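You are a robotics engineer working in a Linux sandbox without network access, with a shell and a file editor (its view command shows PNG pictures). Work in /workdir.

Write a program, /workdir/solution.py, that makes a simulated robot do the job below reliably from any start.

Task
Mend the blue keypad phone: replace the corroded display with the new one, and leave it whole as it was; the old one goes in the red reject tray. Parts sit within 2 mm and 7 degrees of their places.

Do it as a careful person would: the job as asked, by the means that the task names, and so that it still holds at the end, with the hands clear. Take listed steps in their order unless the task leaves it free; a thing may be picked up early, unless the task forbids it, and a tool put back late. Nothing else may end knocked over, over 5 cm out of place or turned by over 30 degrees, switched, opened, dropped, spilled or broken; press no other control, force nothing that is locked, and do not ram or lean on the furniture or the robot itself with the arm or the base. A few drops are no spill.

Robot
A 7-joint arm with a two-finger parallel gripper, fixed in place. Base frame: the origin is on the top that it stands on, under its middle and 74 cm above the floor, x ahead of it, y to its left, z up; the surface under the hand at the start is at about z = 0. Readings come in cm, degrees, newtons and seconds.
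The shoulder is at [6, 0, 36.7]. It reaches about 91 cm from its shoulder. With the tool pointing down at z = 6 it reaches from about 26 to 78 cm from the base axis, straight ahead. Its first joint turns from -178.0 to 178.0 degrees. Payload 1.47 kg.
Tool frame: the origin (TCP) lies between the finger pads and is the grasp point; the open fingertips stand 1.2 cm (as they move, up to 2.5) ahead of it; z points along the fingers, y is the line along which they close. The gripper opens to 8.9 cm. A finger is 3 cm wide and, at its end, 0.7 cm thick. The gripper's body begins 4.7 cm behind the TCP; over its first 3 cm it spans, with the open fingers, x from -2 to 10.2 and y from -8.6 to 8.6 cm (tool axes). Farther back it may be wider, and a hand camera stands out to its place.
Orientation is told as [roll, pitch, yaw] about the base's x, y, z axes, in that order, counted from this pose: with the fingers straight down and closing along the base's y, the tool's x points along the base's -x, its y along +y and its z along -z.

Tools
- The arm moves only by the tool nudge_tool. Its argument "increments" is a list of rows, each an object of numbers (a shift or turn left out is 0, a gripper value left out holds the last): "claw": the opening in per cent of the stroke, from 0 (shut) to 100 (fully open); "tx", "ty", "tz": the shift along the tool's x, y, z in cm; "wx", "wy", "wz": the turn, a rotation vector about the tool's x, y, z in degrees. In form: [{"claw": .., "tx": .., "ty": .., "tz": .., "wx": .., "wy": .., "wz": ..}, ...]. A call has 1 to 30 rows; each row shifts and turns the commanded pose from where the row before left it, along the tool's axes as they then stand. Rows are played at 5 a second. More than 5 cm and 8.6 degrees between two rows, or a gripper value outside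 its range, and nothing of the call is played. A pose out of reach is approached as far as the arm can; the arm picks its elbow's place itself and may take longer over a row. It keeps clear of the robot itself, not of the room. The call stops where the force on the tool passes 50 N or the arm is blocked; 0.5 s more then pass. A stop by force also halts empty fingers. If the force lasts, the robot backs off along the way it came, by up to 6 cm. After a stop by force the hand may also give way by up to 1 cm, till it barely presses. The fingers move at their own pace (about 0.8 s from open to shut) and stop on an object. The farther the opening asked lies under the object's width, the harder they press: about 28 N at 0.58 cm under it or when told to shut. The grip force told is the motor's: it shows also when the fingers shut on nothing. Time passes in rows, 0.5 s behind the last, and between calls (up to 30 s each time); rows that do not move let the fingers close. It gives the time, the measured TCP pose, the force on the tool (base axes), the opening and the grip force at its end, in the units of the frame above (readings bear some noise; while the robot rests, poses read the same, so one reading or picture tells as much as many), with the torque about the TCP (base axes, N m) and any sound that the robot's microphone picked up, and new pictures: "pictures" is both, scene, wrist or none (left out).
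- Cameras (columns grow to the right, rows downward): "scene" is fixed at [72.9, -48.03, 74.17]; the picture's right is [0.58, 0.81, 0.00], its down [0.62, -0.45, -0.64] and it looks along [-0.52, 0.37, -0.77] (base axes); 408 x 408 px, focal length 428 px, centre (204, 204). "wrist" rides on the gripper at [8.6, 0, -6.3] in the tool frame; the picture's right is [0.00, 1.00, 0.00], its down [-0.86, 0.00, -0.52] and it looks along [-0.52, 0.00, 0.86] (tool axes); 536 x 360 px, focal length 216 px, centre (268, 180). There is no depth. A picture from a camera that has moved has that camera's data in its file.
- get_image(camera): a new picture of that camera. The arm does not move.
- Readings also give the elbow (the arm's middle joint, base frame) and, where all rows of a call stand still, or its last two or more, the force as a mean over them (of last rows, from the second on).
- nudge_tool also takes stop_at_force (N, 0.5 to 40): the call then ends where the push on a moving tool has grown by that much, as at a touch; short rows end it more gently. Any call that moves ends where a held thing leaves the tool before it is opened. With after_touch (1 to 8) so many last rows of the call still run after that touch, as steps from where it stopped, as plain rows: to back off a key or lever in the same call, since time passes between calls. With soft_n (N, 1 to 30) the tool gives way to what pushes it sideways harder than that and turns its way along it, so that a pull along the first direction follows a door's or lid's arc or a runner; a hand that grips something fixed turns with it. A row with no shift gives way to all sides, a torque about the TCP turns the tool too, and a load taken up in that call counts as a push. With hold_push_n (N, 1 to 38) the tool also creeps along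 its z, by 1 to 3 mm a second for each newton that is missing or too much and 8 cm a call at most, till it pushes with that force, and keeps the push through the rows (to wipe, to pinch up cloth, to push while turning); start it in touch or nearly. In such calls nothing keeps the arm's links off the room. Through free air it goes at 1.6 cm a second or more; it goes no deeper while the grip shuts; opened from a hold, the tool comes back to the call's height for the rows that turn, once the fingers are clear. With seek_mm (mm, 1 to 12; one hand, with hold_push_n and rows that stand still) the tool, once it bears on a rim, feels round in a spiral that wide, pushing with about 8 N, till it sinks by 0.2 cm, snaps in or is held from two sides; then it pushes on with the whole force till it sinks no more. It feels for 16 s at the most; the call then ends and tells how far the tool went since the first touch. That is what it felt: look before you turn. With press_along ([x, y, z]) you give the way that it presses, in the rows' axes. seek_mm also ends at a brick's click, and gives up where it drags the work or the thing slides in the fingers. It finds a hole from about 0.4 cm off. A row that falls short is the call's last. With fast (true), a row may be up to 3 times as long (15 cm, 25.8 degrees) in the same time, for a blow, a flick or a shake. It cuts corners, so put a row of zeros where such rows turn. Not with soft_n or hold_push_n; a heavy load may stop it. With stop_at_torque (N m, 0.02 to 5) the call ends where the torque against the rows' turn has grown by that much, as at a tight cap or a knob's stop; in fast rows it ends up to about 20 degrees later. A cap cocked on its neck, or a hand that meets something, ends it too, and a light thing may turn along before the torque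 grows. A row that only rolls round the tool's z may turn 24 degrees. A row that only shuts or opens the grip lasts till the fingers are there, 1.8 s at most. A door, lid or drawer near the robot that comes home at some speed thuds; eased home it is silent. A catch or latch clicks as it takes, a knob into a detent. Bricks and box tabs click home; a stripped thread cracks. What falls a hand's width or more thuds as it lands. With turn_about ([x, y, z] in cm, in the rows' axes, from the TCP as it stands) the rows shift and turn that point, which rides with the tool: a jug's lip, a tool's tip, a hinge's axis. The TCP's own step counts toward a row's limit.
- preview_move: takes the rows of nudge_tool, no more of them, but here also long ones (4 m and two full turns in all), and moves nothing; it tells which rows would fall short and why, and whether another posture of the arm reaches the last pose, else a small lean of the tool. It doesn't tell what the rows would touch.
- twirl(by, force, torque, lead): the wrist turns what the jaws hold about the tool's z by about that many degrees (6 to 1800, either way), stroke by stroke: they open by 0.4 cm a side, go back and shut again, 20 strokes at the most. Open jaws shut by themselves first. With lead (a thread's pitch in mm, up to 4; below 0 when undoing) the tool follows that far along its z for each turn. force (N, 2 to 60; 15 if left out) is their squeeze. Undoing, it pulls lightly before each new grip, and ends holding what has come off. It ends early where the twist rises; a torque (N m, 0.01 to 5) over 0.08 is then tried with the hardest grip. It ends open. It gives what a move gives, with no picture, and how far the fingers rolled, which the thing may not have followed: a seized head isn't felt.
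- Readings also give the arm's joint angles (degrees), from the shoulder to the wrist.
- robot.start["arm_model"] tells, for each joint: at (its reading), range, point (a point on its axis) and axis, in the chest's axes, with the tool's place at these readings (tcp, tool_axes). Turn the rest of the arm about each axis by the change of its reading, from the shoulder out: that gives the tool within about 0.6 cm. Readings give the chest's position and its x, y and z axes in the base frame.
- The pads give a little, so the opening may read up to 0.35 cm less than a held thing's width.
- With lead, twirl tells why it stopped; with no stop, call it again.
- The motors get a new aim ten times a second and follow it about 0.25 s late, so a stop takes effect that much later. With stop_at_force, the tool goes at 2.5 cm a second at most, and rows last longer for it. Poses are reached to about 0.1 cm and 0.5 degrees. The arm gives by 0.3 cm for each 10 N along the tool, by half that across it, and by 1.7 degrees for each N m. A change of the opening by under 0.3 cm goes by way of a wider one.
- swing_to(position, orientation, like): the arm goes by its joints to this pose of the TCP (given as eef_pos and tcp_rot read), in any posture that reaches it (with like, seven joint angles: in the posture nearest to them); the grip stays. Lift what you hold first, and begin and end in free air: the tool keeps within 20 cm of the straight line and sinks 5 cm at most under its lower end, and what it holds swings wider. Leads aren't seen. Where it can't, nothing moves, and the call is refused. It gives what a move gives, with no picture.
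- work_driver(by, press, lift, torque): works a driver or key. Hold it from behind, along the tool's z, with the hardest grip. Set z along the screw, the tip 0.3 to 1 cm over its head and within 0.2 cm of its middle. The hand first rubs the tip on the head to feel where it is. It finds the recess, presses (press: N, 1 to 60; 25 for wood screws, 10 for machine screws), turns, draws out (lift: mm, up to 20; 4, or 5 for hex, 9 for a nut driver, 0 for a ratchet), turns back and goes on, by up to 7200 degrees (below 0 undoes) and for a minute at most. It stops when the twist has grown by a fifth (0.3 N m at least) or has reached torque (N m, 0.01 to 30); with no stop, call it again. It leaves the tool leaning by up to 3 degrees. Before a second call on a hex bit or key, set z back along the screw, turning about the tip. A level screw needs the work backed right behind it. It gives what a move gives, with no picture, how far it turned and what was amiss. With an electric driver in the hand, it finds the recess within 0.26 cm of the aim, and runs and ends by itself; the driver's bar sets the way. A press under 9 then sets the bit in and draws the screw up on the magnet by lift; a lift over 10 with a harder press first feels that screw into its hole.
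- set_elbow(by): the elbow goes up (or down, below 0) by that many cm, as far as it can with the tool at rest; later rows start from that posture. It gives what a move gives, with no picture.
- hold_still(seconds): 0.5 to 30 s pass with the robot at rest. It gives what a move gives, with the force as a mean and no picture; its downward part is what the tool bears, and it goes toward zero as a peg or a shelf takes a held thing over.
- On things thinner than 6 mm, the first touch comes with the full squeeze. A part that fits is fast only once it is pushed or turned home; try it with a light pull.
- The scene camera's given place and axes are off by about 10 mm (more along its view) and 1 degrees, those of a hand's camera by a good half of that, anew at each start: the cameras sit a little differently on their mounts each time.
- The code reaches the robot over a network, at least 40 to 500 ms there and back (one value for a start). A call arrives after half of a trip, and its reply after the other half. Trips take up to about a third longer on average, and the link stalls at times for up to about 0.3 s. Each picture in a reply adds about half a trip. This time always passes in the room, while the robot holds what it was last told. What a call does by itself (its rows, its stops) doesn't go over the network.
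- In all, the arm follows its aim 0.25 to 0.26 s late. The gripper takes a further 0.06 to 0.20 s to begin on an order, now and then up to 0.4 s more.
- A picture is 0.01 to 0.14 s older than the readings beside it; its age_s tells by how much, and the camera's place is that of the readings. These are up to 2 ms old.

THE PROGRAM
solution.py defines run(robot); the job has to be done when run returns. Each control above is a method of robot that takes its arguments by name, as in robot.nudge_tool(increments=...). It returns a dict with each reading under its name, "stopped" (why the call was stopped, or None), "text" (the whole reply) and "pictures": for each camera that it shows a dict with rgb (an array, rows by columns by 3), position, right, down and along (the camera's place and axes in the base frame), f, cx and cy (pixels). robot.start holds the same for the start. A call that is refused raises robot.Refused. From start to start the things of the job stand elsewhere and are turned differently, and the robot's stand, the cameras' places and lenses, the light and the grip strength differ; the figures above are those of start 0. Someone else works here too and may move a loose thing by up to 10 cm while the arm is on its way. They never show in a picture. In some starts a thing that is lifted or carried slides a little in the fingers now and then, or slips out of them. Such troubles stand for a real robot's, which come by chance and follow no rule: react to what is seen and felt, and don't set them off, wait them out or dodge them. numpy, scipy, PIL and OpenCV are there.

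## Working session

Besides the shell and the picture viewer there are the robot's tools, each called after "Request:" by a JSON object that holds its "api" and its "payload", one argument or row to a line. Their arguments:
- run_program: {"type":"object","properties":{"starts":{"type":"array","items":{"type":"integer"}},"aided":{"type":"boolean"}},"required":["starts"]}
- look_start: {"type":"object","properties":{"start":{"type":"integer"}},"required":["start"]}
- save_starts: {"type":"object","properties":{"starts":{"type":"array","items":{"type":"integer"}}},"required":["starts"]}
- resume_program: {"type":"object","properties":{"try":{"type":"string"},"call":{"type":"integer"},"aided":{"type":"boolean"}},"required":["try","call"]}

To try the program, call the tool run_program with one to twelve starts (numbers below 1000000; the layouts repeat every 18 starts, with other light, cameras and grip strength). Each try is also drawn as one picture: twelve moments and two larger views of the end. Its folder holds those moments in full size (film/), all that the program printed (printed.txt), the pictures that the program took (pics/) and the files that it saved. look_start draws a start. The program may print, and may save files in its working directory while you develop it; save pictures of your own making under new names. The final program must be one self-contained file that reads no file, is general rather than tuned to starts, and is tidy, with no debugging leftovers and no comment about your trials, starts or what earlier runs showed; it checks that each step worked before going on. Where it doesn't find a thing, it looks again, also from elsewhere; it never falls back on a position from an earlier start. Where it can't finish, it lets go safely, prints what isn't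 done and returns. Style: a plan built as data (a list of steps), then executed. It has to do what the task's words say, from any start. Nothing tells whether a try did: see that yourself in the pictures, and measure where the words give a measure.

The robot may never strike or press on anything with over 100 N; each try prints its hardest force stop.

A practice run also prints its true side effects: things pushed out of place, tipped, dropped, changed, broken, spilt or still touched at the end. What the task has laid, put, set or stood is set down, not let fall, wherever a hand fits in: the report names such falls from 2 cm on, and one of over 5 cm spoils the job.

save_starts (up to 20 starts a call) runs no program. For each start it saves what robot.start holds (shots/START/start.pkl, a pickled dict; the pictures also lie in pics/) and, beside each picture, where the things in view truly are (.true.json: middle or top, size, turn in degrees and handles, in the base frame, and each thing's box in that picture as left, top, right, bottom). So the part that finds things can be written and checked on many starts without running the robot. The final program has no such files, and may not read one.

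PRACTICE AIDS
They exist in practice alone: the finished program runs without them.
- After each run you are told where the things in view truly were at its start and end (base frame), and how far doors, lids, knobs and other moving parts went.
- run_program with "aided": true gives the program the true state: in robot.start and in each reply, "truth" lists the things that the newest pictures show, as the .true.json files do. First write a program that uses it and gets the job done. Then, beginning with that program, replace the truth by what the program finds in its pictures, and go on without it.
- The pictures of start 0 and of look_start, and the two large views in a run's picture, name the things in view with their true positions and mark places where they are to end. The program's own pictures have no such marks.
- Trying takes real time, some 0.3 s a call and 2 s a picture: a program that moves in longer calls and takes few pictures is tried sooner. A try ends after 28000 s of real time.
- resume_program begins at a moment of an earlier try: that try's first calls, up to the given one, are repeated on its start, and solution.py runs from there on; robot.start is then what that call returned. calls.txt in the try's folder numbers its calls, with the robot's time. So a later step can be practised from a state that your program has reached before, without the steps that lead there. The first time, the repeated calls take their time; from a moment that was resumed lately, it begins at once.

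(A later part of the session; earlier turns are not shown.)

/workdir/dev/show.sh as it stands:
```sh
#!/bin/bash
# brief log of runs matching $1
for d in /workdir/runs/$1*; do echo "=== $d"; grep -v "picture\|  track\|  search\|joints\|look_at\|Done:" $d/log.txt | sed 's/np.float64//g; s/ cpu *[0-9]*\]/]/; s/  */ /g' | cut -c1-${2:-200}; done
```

View /workdir/a.png

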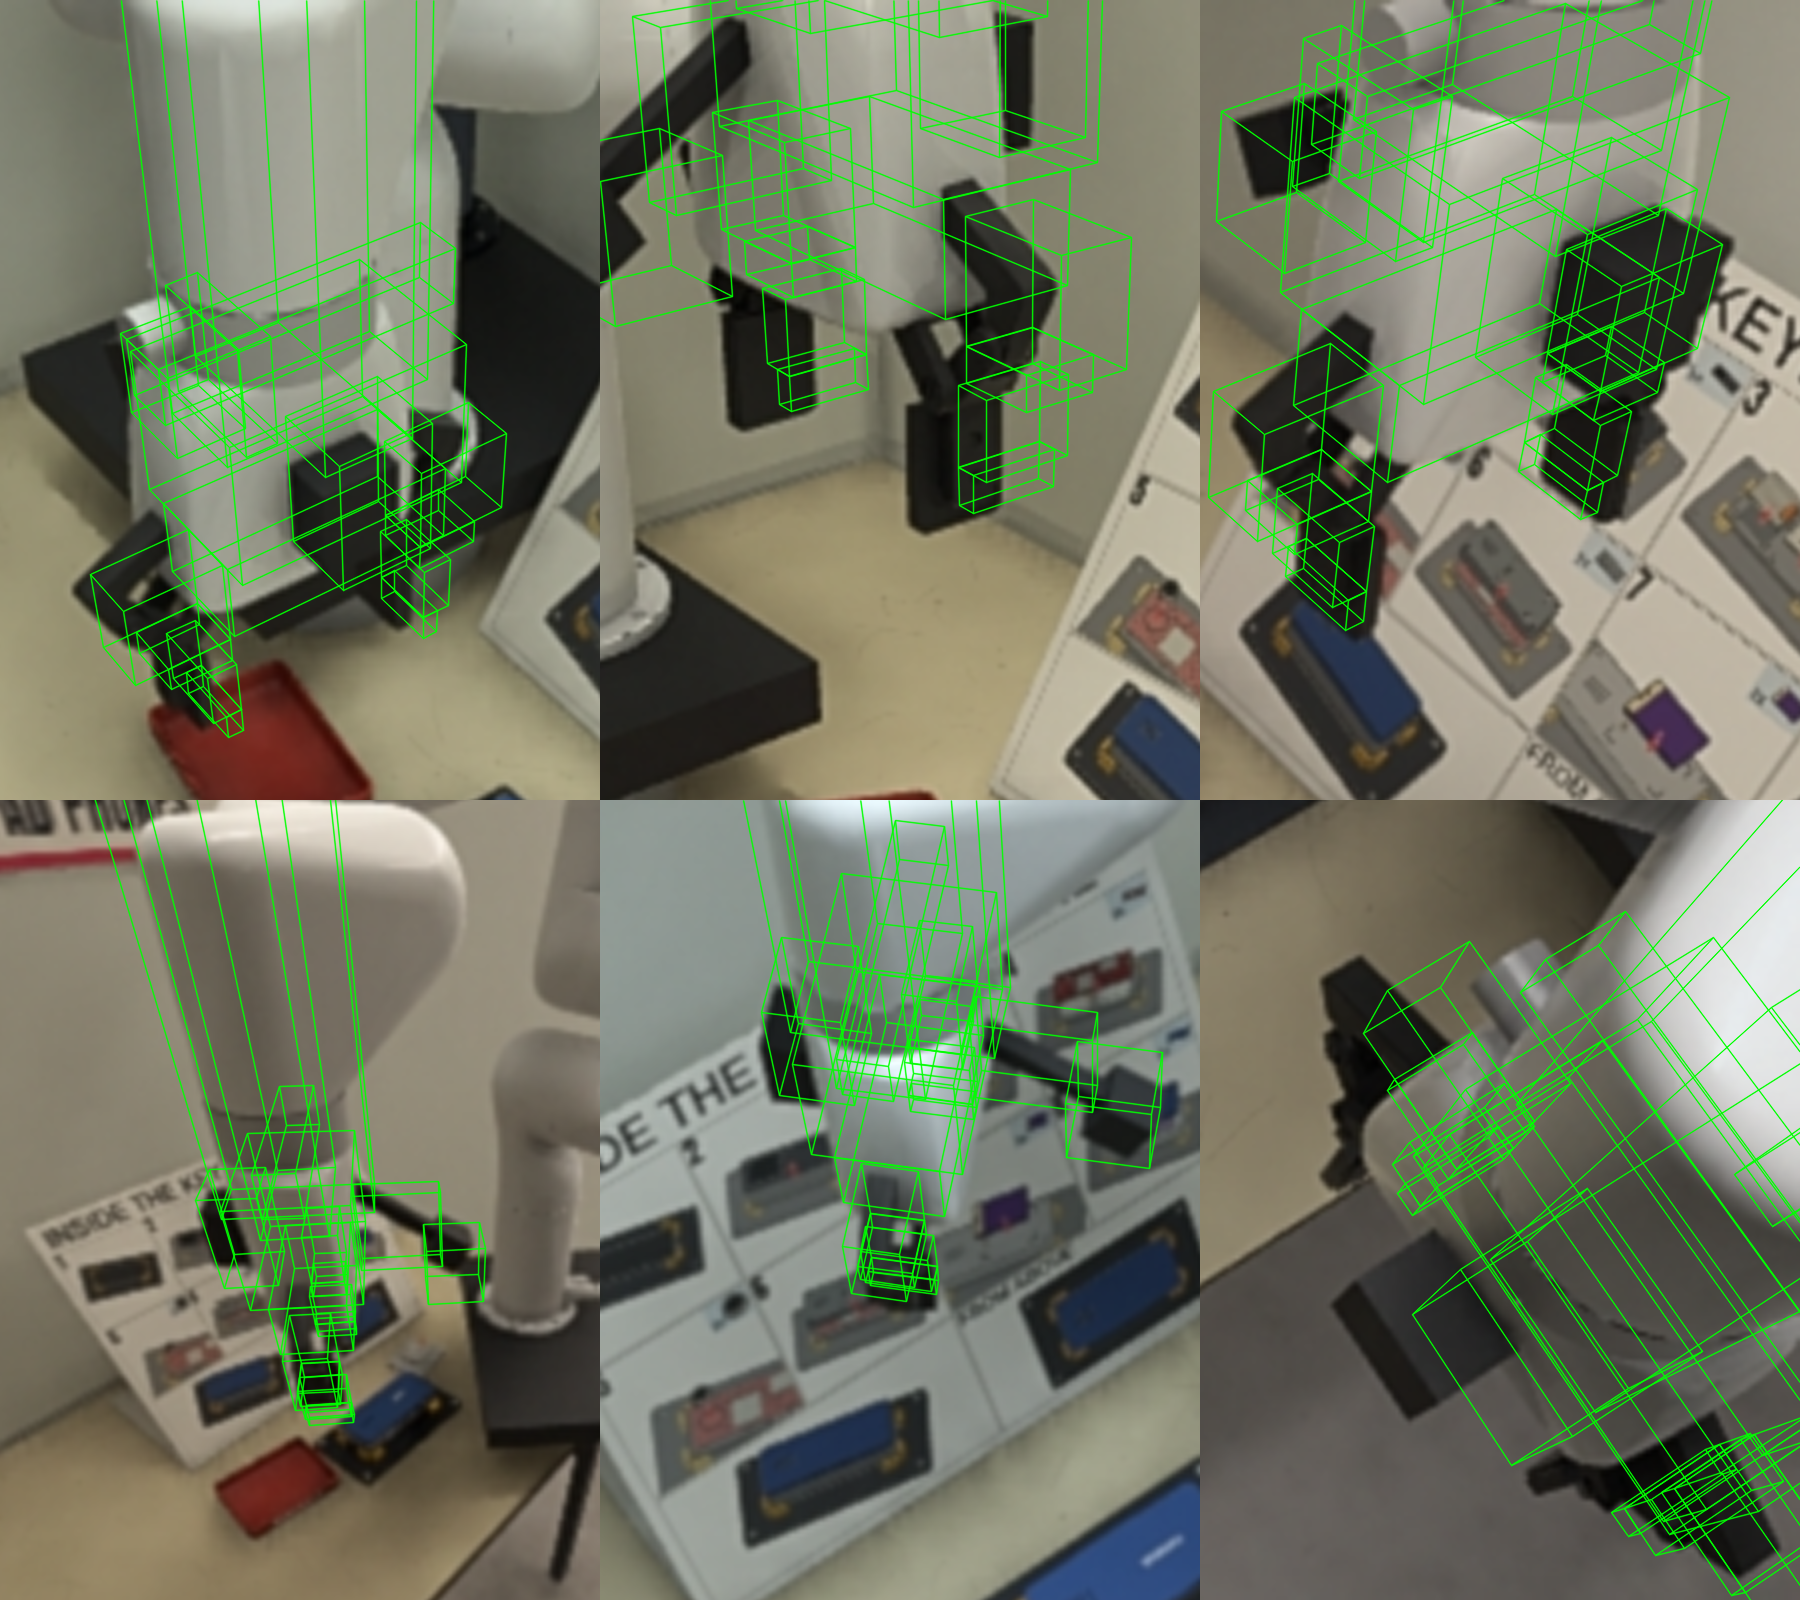

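```bash
cd /workdir && dev/show.sh 031_start16 210 | grep -v "preview\|swing\|lined\|sink" | sed -n 1,140p | cut -c1-200
```

```text
=== /workdir/runs/031_start16
[ 26 c 12] calibrate 5 [ 0.11 0.4 0.26 0.29 -0.56 -0.28] phone [34.93 9.99 0. ] 179.85058877102526 q [(1.1), (1.01), (0.93), (0.9), (0.92)] dir [(0.854), (0.989)] [ 0.08 -0.2 5.13]
[ 40 c 19] noted new display (21.49 -2.16 1.30 yaw -32.1 tilt 0.0) TRUE (21.57 -2.13 1.30 yaw -31.9 tilt 0)
[ 53 c 26] noted reject tray (-18.72 4.40 0.00 yaw 14.9 tilt 0.0) TRUE (-18.44 4.16 0.00 yaw 15.1 tilt 0)
[ 53 c 26] choose battery cover OnTable ((5.6, 0.1, 0, 0.0, False, 0, False, 0.0), 6.6, 'psi -19')
[ 63 c 29] noted battery cover (0.25 0.00 3.30 yaw -0.1 tilt 0.0) TRUE (0.07 0.01 3.30 yaw 0.1 tilt 0)
[ 67 c 31] feel False F 2.5 miss [ 0.01 0.02 -0.03] None
[ 67 c 32] close_up [ 0.12 0.01 0.08 0.23 1.17 -0.05] vs seen False in tool [ 0.12 -0.01 -2.18 0.03 0.97 -0.15] w 6.61
[ 71 c 34] EVENT None ['heard: pop']
[ 76 c 36] carried to (15.00 -15.00 0.00 yaw 0.0 tilt 0.0) at (14.98 -15.05 3.06 yaw 0.0 tilt 0.1)
[ 79 c 37] feel True F 2.5 miss [0.03 0.06 0.04] (15.03 -14.95 0.04 yaw 0.0 tilt 0.1)
[ 82 c 40] noted battery cover (14.81 -14.96 0.00 yaw -0.1 tilt 0.0) TRUE (14.81 -14.95 0.00 yaw 0.1 tilt 0)
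[ 82 c 40] choose inner housing OnTable ((5.4, 0.4, 0, 0.0, False, 0, False, 0.0), 6.4, 'psi -19')
[ 86 c 43] noted inner housing (0.09 -0.00 2.00 yaw -0.0 tilt 0.0) TRUE (0.07 0.01 1.90 yaw 0.1 tilt 0)
[ 90 c 45] feel False F 2.5 miss [-0.06 0.02 -0.06] None
[ 90 c 46] close_up [-0.03 -0. -0.07 0.15 0. 0.08] vs seen False in tool [ 0.03 -0.02 -2.64 0.25 0. 0.21] w 6.38
[ 95 c 48] EVENT None ['heard: pop']
[ 98 c 50] carried to (-1.50 -12.00 0.00 yaw 0.0 tilt 0.0) at (-1.59 -12.05 3.17 yaw -0.2 tilt 0.0)
[ 101 c 51] feel True F 2.5 miss [0.1 0.07 0.19] (-1.40 -11.93 0.19 yaw -0.2 tilt 0.0)
[ 104 c 54] noted inner housing (-1.51 -11.98 0.00 yaw -0.4 tilt 0.0) TRUE (-1.50 -11.89 0.00 yaw 0.1 tilt 0)
[ 104 c 54] choose circuit board OnBattery ((4.5, -0.35, 0, 0.0, False, 0, False, 0.0), 5.5, 'psi -19')
[ 107 c 57] noted circuit board (0.04 0.01 2.50 yaw -0.1 tilt 0.0) TRUE (0.17 0.01 2.50 yaw 0.1 tilt 0)
[ 111 c 59] feel False F 2.5 miss [ 0.07 0.04 -0.02] None
[ 111 c 60] close_up [ 0.02 -0.01 0.11 0.21 1.32 -0.06] vs seen False in tool [-0.05 -0.04 -1.89 0.31 1.12 -0.51] w 5.52
[ 119 c 64] carried to (0.29 -11.99 2.00 yaw -0.4 tilt 0.0) at (0.19 -12.02 3.43 yaw -0.5 tilt 0.1)
[ 122 c 65] feel True F 2.5 miss [0.07 0.04 0.07] (0.36 -11.94 2.07 yaw -0.5 tilt 0.3)
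[ 125 c 68] noted circuit board (0.33 -11.98 2.00 yaw -0.8 tilt 0.0) TRUE (0.50 -11.99 2.00 yaw -0.9 tilt 0)
[ 125 c 68] choose corroded display InTray ((3.8, 0.15, -1.2, 0.0, False, 0, False, 1.2), 4.8, 'psi 158')
[ 136 c 72] noted corroded display (-3.03 -0.03 2.00 yaw -0.1 tilt 0.0) TRUE (-2.93 0.00 2.00 yaw 0.1 tilt 0)
[ 140 c 74] feel False F 2.5 miss [ 0.04 -0.03 -0. ] None
[ 140 c 75] close_up [ 0.1 0.03 -0.06 -0.18 -0.19 -0.06] vs seen False in tool [ -1.24 -0.06 -2.65 -0.33 -0.44 179.8 ] w 4.77
[ 152 c 79] carried to (-16.43 5.53 0.40 yaw -165.1 tilt 0.0) at (-16.39 5.63 3.28 yaw -165.5 tilt 0.1)
[ 152 c 80] noted reject tray (-18.69 4.19 0.00 yaw 14.9 tilt 0.0) TRUE (-18.44 4.16 0.00 yaw 15.1 tilt 0)
[ 155 c 81] feel True F 2.5 miss [ 0.01 -0.04 0.09] (-16.44 5.50 0.50 yaw -164.9 tilt 0.4)
[ 158 c 84] noted corroded display (-16.63 5.85 0.40 yaw -163.9 tilt 0.0) TRUE (-16.55 5.87 0.40 yaw -163.9 tilt 0)
[ 158 c 84] choose new display InPhone ((3.8, 0.15, 0, 0.0, False, 0, False, 0.0), 4.8, 'psi -41')
[ 165 c 89] noted new display (21.52 -2.15 1.30 yaw -32.1 tilt 0.0) TRUE (21.57 -2.13 1.30 yaw -31.9 tilt 0)
[ 169 c 91] feel False F 2.5 miss [-0.05 0. -0.03] None
[ 177 c 95] carried to (-3.00 0.00 2.00 yaw 0.0 tilt 0.0) at (-3.11 -0.07 3.50 yaw -0.2 tilt 0.4)
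[ 177 c 96] close_up [ 0. 0. 0. -0.14 0.24 0.04] vs seen [-0.17 -0.07 1.56 0.24 0.74 0.04] in tool [ 0.05 0. -2.55 -0.14 0.24 0.04] w 3.79
[ 186 c102] miss [0.08 0.13 0.11] [ 0.02 0.07 0.11 -0.26 -0.16 0.13]
[ 187 c104] close_up [-0. 0. 0.01 -0.1 0.66 0.02] vs seen [ 0.01 0.05 0.82 -0.46 0.49 0.05] in tool [ 0.05 0. -2.53 -0.24 0.9 0.06] w 3.79
[ 194 c109] miss [0.05 0.13 0.11] [0.02 0.04 0.11 0.24 0.09 0.16]
[ 196 c111] close_up [-0.02 -0. 0.01 -0.1 0.03 0.02] vs seen [-0.01 0.05 0.83 0.14 0.13 0.08] in tool [ 0.03 0. -2.53 -0.34 0.93 0.07] w 3.79
[ 208 c120] miss [0.07 0.24 0.22] [ 0.04 -0.06 0.22 -0.16 -0.27 0.07]
[ 210 c122] close_up [-0.02 -0.02 0.02 -0.02 0.01 0.13] vs seen [-0.02 -0.01 0.95 -0.19 -0.26 0.19] in tool [ 0.01 -0.02 -2.51 -0.36 0.95 0.2 ] w 3.79
[ 214 c125] miss [0.05 0.21 0.2 ] [0.03 0.03 0.2 0.11 0.24 0.2 ]
[ 216 c127] close_up [ 0.02 0. -0.02 -0.1 -0.14 0. ] vs seen [0.13 0.05 0.89 0.02 0. 0.21] in tool [ 0.03 -0.01 -2.53 -0.46 0.81 0.2 ] w 3.79
[ 222 c132] miss [0.09 0.16 0.16] [-0.07 0.03 0.16 0.01 0.1 -0.29]
[ 224 c134] close_up [-0.02 0. 0. -0.08 0.03 0.02] vs seen [-0.19 0.06 0.87 -0.06 0.03 -0.27] in tool [ 0.01 -0.01 -2.52 -0.54 0.84 0.22] w 3.79
[ 235 c142] miss [0.06 0.18 0.17] [ 0.03 -0.03 0.17 -0.06 0.03 0.23]
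[ 236 c144] close_up [ 0.04 0. -0.02 -0.08 0.04 0.04] vs seen [ 0.19 -0.03 0.93 -0.15 0.07 0.26] in tool [ 0.05 -0.01 -2.54 -0.62 0.88 0.26] w 3.79
[ 247 c152] miss [0.09 0.22 0.21] [-0. 0.08 0.21 -0.15 0.17 -0.24]
[ 249 c154] close_up [-0.02 0. 0.01 -0.06 0.22 -0.01] vs seen [-0.06 0.07 0.89 -0.21 0.29 -0.25] in tool [ 0.03 -0.01 -2.53 -0.69 1.09 0.25] w 3.79
[ 256 c159] miss [0.13 0.26 0.25] [-0.08 -0.1 0.25 0.19 0.08 0.16]
[ 257 c161] close_up [ 0.02 0. -0.01 -0.01 -0.24 0.07] vs seen [-0.08 -0.15 0.93 0.18 -0.15 0.23] in tool [ 0.05 -0.01 -2.54 -0.7 0.86 0.33] w 3.79
[ 263 c165] miss [0.12 0.16 0.15] [ 0.09 0.05 0.15 0.17 -0.15 -0.27]
[ 264 c167] close_up [ 0. 0. -0. 0.04 0.13 0.09] vs seen [ 0.14 0. 0.93 0.21 -0.12 -0.18] in tool [ 0.05 -0.01 -2.54 -0.66 0.99 0.42] w 3.79
[ 272 c173] miss [0.09 0.16 0.15] [-0.06 0.04 0.15 -0.18 0.18 0.42]
[ 274 c175] close_up [ 0. 0. 0.01 -0.04 0.04 0. ] vs seen [-0.12 0.02 0.92 -0.23 0.22 0.42] in tool [ 0.05 -0.01 -2.54 -0.7 1.03 0.42] w 3.79
[ 283 c182] miss [0.18 0.27 0.26] [ 0.11 -0.13 0.26 0.17 0.02 -0.17]
[ 285 c184] close_up [-0.03 -0. 0.02 -0.02 0.2 -0.01] vs seen [-0. -0.14 0.96 0.15 0.22 -0.09] in tool [ 0.02 -0.01 -2.51 -0.73 1.23 0.4 ] w 3.79
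[ 293 c190] miss [0.21 0.33 0.32] [ 0.05 0.2 0.32 -0.06 -0.18 -0.09]
[ 294 c192] close_up [ 0.04 -0. -0.01 0.02 -0.25 0.12] vs seen [ 0.09 0.12 1.03 -0.04 -0.53 0.03] in tool [ 0.06 -0.01 -2.52 -0.7 0.98 0.53] w 3.79
[ 300 c196] miss [0.11 0.27 0.25] [-0.1 -0.05 0.25 -0.23 0.17 0.03]
[ 301 c198] close_up [ 0.01 -0. 0.01 -0.01 -0.12 -0.02] vs seen [-0.16 -0.06 0.95 -0.24 0.05 0.01] in tool [ 0.07 -0.01 -2.5 -0.71 0.86 0.51] w 3.79
[ 308 c203] miss [0.16 0.24 0.23] [ 0.16 -0.02 0.23 0.16 -0.15 -0.09]
[ 310 c204] PRINT Trying again: the new display does not go into its seat.
[ 312 c205] carried to (15.00 6.00 0.00 yaw 0.0 tilt 0.0) at (14.96 5.98 3.26 yaw -0.1 tilt 0.1)
[ 316 c206] feel True F 2.5 miss [ 0.08 -0.04 0.1 ] (15.07 5.96 0.10 yaw 0.3 tilt 0.1)
[ 319 c209] noted new display (15.05 5.94 0.00 yaw 0.1 tilt 0.0) TRUE (15.05 5.95 0.00 yaw 0.1 tilt 0)
[ 319 c209] choose new display InPhone ((3.8, 0.15, 0, 0.0, False, 0, False, 0.0), 4.8, 'psi -20')
[ 323 c213] noted new display (15.01 5.95 0.00 yaw -0.1 tilt 0.0) TRUE (15.05 5.95 0.00 yaw 0.1 tilt 0)
[ 327 c215] feel False F 2.5 miss [ 0.04 0.03 -0.08] None
[ 334 c219] carried to (-3.00 0.00 2.00 yaw 0.0 tilt 0.0) at (-3.04 -0.04 3.52 yaw -0.3 tilt 0.1)
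[ 334 c220] close_up [ 0.01 -0. -0. 0.01 0.87 -0.1 ] vs seen [-0.1 -0.05 1.58 0.29 1.17 -0.2 ] in tool [-0.03 -0. -2.5 0.01 0.87 -0.1 ] w 3.8
[ 346 c228] miss [0.08 0.05 0.02] [-0.05 0.04 0.03 -0.21 0.36 0.4 ]
[ 347 c230] close_up [ 0.02 -0.03 0.02 0.05 0.53 -0.15] vs seen [-0.03 0.01 0.05 -0.17 0.89 0.24] in tool [-0.05 -0.02 -2.47 -0.34 1.7 -0.25] w 4.85
[ 347 c230] miss [0.04 0.08 0.04] [-0.03 0.01 0.05 -0.17 0.89 0.24]
[ 349 c232] noted new display (-2.92 0.01 2.00 yaw 0.1 tilt 0.0) TRUE (-2.93 0.00 2.00 yaw 0.1 tilt 0)
[ 349 c232] choose circuit board InPhone ((4.5, -0.35, 0, 0.0, False, 0, False, 0.0), 5.5, 'psi 3')
[ 353 c236] noted circuit board (0.32 -11.97 2.00 yaw -0.7 tilt 0.0) TRUE (0.50 -11.99 2.00 yaw -0.9 tilt 0)
[ 357 c238] feel False F 2.5 miss [ 0.06 -0.04 -0.05] None
[ 365 c242] carried to (0.00 0.00 2.50 yaw 0.0 tilt 0.0) at (-0.08 -0.00 3.46 yaw -0.2 tilt 0.2)
[ 365 c243] close_up [ 0.05 -0.02 0.04 0.13 -0.18 -0.16] vs seen [-0.1 -0.02 0.89 -0.07 -1.7 -0.15] in tool [-0.01 -0.02 -1.93 0.13 -0.18 -0.16] w 4.48
[ 370 c246] miss [0.05 0.07 0.06] [ 0.04 -0.03 0.06 -0.08 0.1 -0.05]
[ 371 c248] close_up [-0.01 -0. -0.07 0.28 -0.42 -0.01] vs seen [ 0.02 -0.03 -0.01 0.21 -0.32 -0.06] in tool [-0.02 -0.02 -2. 0.42 -0.6 -0.17] w 5.45
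[ 371 c248] miss [ 0.05 0.03 -0.01] [ 0.02 -0.03 -0.01 0.21 -0.32 -0.06]
[ 373 c250] noted circuit board (0.07 -0.02 2.50 yaw -0.2 tilt 0.0) TRUE (0.17 0.01 2.50 yaw 0.1 tilt 0)
[ 373 c250] choose inner housing InPhone ((5.4, 0.4, 0, 0.0, False, 0, False, 0.0), 6.4, 'psi 4')
[ 378 c254] noted inner housing (-1.51 -11.95 0.00 yaw -0.4 tilt 0.0) TRUE (-1.50 -11.89 0.00 yaw 0.1 tilt 0)
[ 382 c256] feel False F 2.5 miss [-0. -0.02 -0.03] None
[ 389 c260] carried to (0.00 0.00 1.90 yaw 0.0 tilt 0.0) at (-0.05 0.07 3.86 yaw 0.0 tilt 0.1)
[ 389 c261] close_up [ 0.07 -0.03 0.07 0.1 0.19 -0.17] vs seen [-0.05 0.06 2. 0.05 0.29 -0.19] in tool [ 0.07 -0.03 -2.53 0.1 0.19 -0.17] w 5.42
[ 396 c265] EVENT stopped in row 11: the force on the tool changed by as much as was asked; the commanded pose now lies on the row's line, as far along as the tool got ['heard: snap']
[ 396 c265] miss [ 0.04 0.02 -0. ] [ 0.01 0.02 -0. -0.15 -0.11 -0.19]
[ 397 c267] close_up [-0.02 -0.01 0.02 -0.27 0.25 0.11] vs seen [-0.01 0. 0.02 -0.41 0.14 -0.07] in tool [ 0.05 -0.02 -2.63 -0.17 0.45 -0.06] w 6.43
[ 397 c267] miss [0.02 0.05 0.02] [-0.01 0. 0.02 -0.41 0.14 -0.07]
[ 399 c269] noted inner housing (0.04 0.01 1.90 yaw -0.1 tilt 0.0) TRUE (0.07 0.01 1.90 yaw 0.1 tilt 0)
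[ 399 c269] choose battery cover InPhone ((5.6, 0.1, 0, 0.0, False, 0, False, 0.0), 6.6, 'psi 6')
[ 405 c274] PRINT Trying again: the battery cover is not where it was.
[ 421 c287] noted battery cover (22.61 -14.19 0.00 yaw -0.1 tilt 0.0) TRUE (22.61 -14.13 0.00 yaw 0.1 tilt 0)
[ 421 c287] choose battery cover InPhone ((5.6, 0.1, 0, 0.0, False, 0, False, 0.0), 6.6, 'psi 5')
[ 430 c291] noted battery cover (22.64 -14.15 0.00 yaw -0.1 tilt 0.0) TRUE (22.61 -14.13 0.00 yaw 0.1 tilt 0)
[ 434 c293] feel False F 2.5 miss [-0.04 -0. -0.08] None
[ 443 c297] carried to (0.00 0.00 3.30 yaw 0.0 tilt 0.0) at (-0.03 0.01 4.23 yaw -0.2 tilt 0.0)
[ 443 c298] close_up [ 0.16 -0.01 0.01 0.04 0.55 -0.39] vs seen [-0.26 -0.02 0.85 -0.18 -0.62 -0.44] in tool [ 0.2 -0.01 -2.2 0.04 0.55 -0.39] w 5.59
[ 457 c307] EVENT stopped in row 13: the force on the tool changed by as much as was asked; the commanded pose now lies on the row's line, as far along as the tool got ['heard: snap']
[ 457 c307] miss [ 0.16 0. -0.05] [-0.16 -0.01 -0.05 -0.09 -0.42 -0.04]
[ 458 c309] close_up [0.18 0. 0.05 0.17 0.37 0.03] vs seen [ 0.03 -0.01 0. 0.08 -0.05 -0.01] in tool [ 0.22 -0.06 -2.25 -0.08 0.52 -0.36] w 6.6
[ 458 c309] miss [0.03 0.01 0. ] [ 0.03 -0.01 0. 0.08 -0.05 -0.01]
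[ 460 c311] noted battery cover (0.30 0.00 3.30 yaw -0.1 tilt 0.0) TRUE (0.07 0.01 3.30 yaw 0.1 tilt 0)
[ 464 c314] END
```

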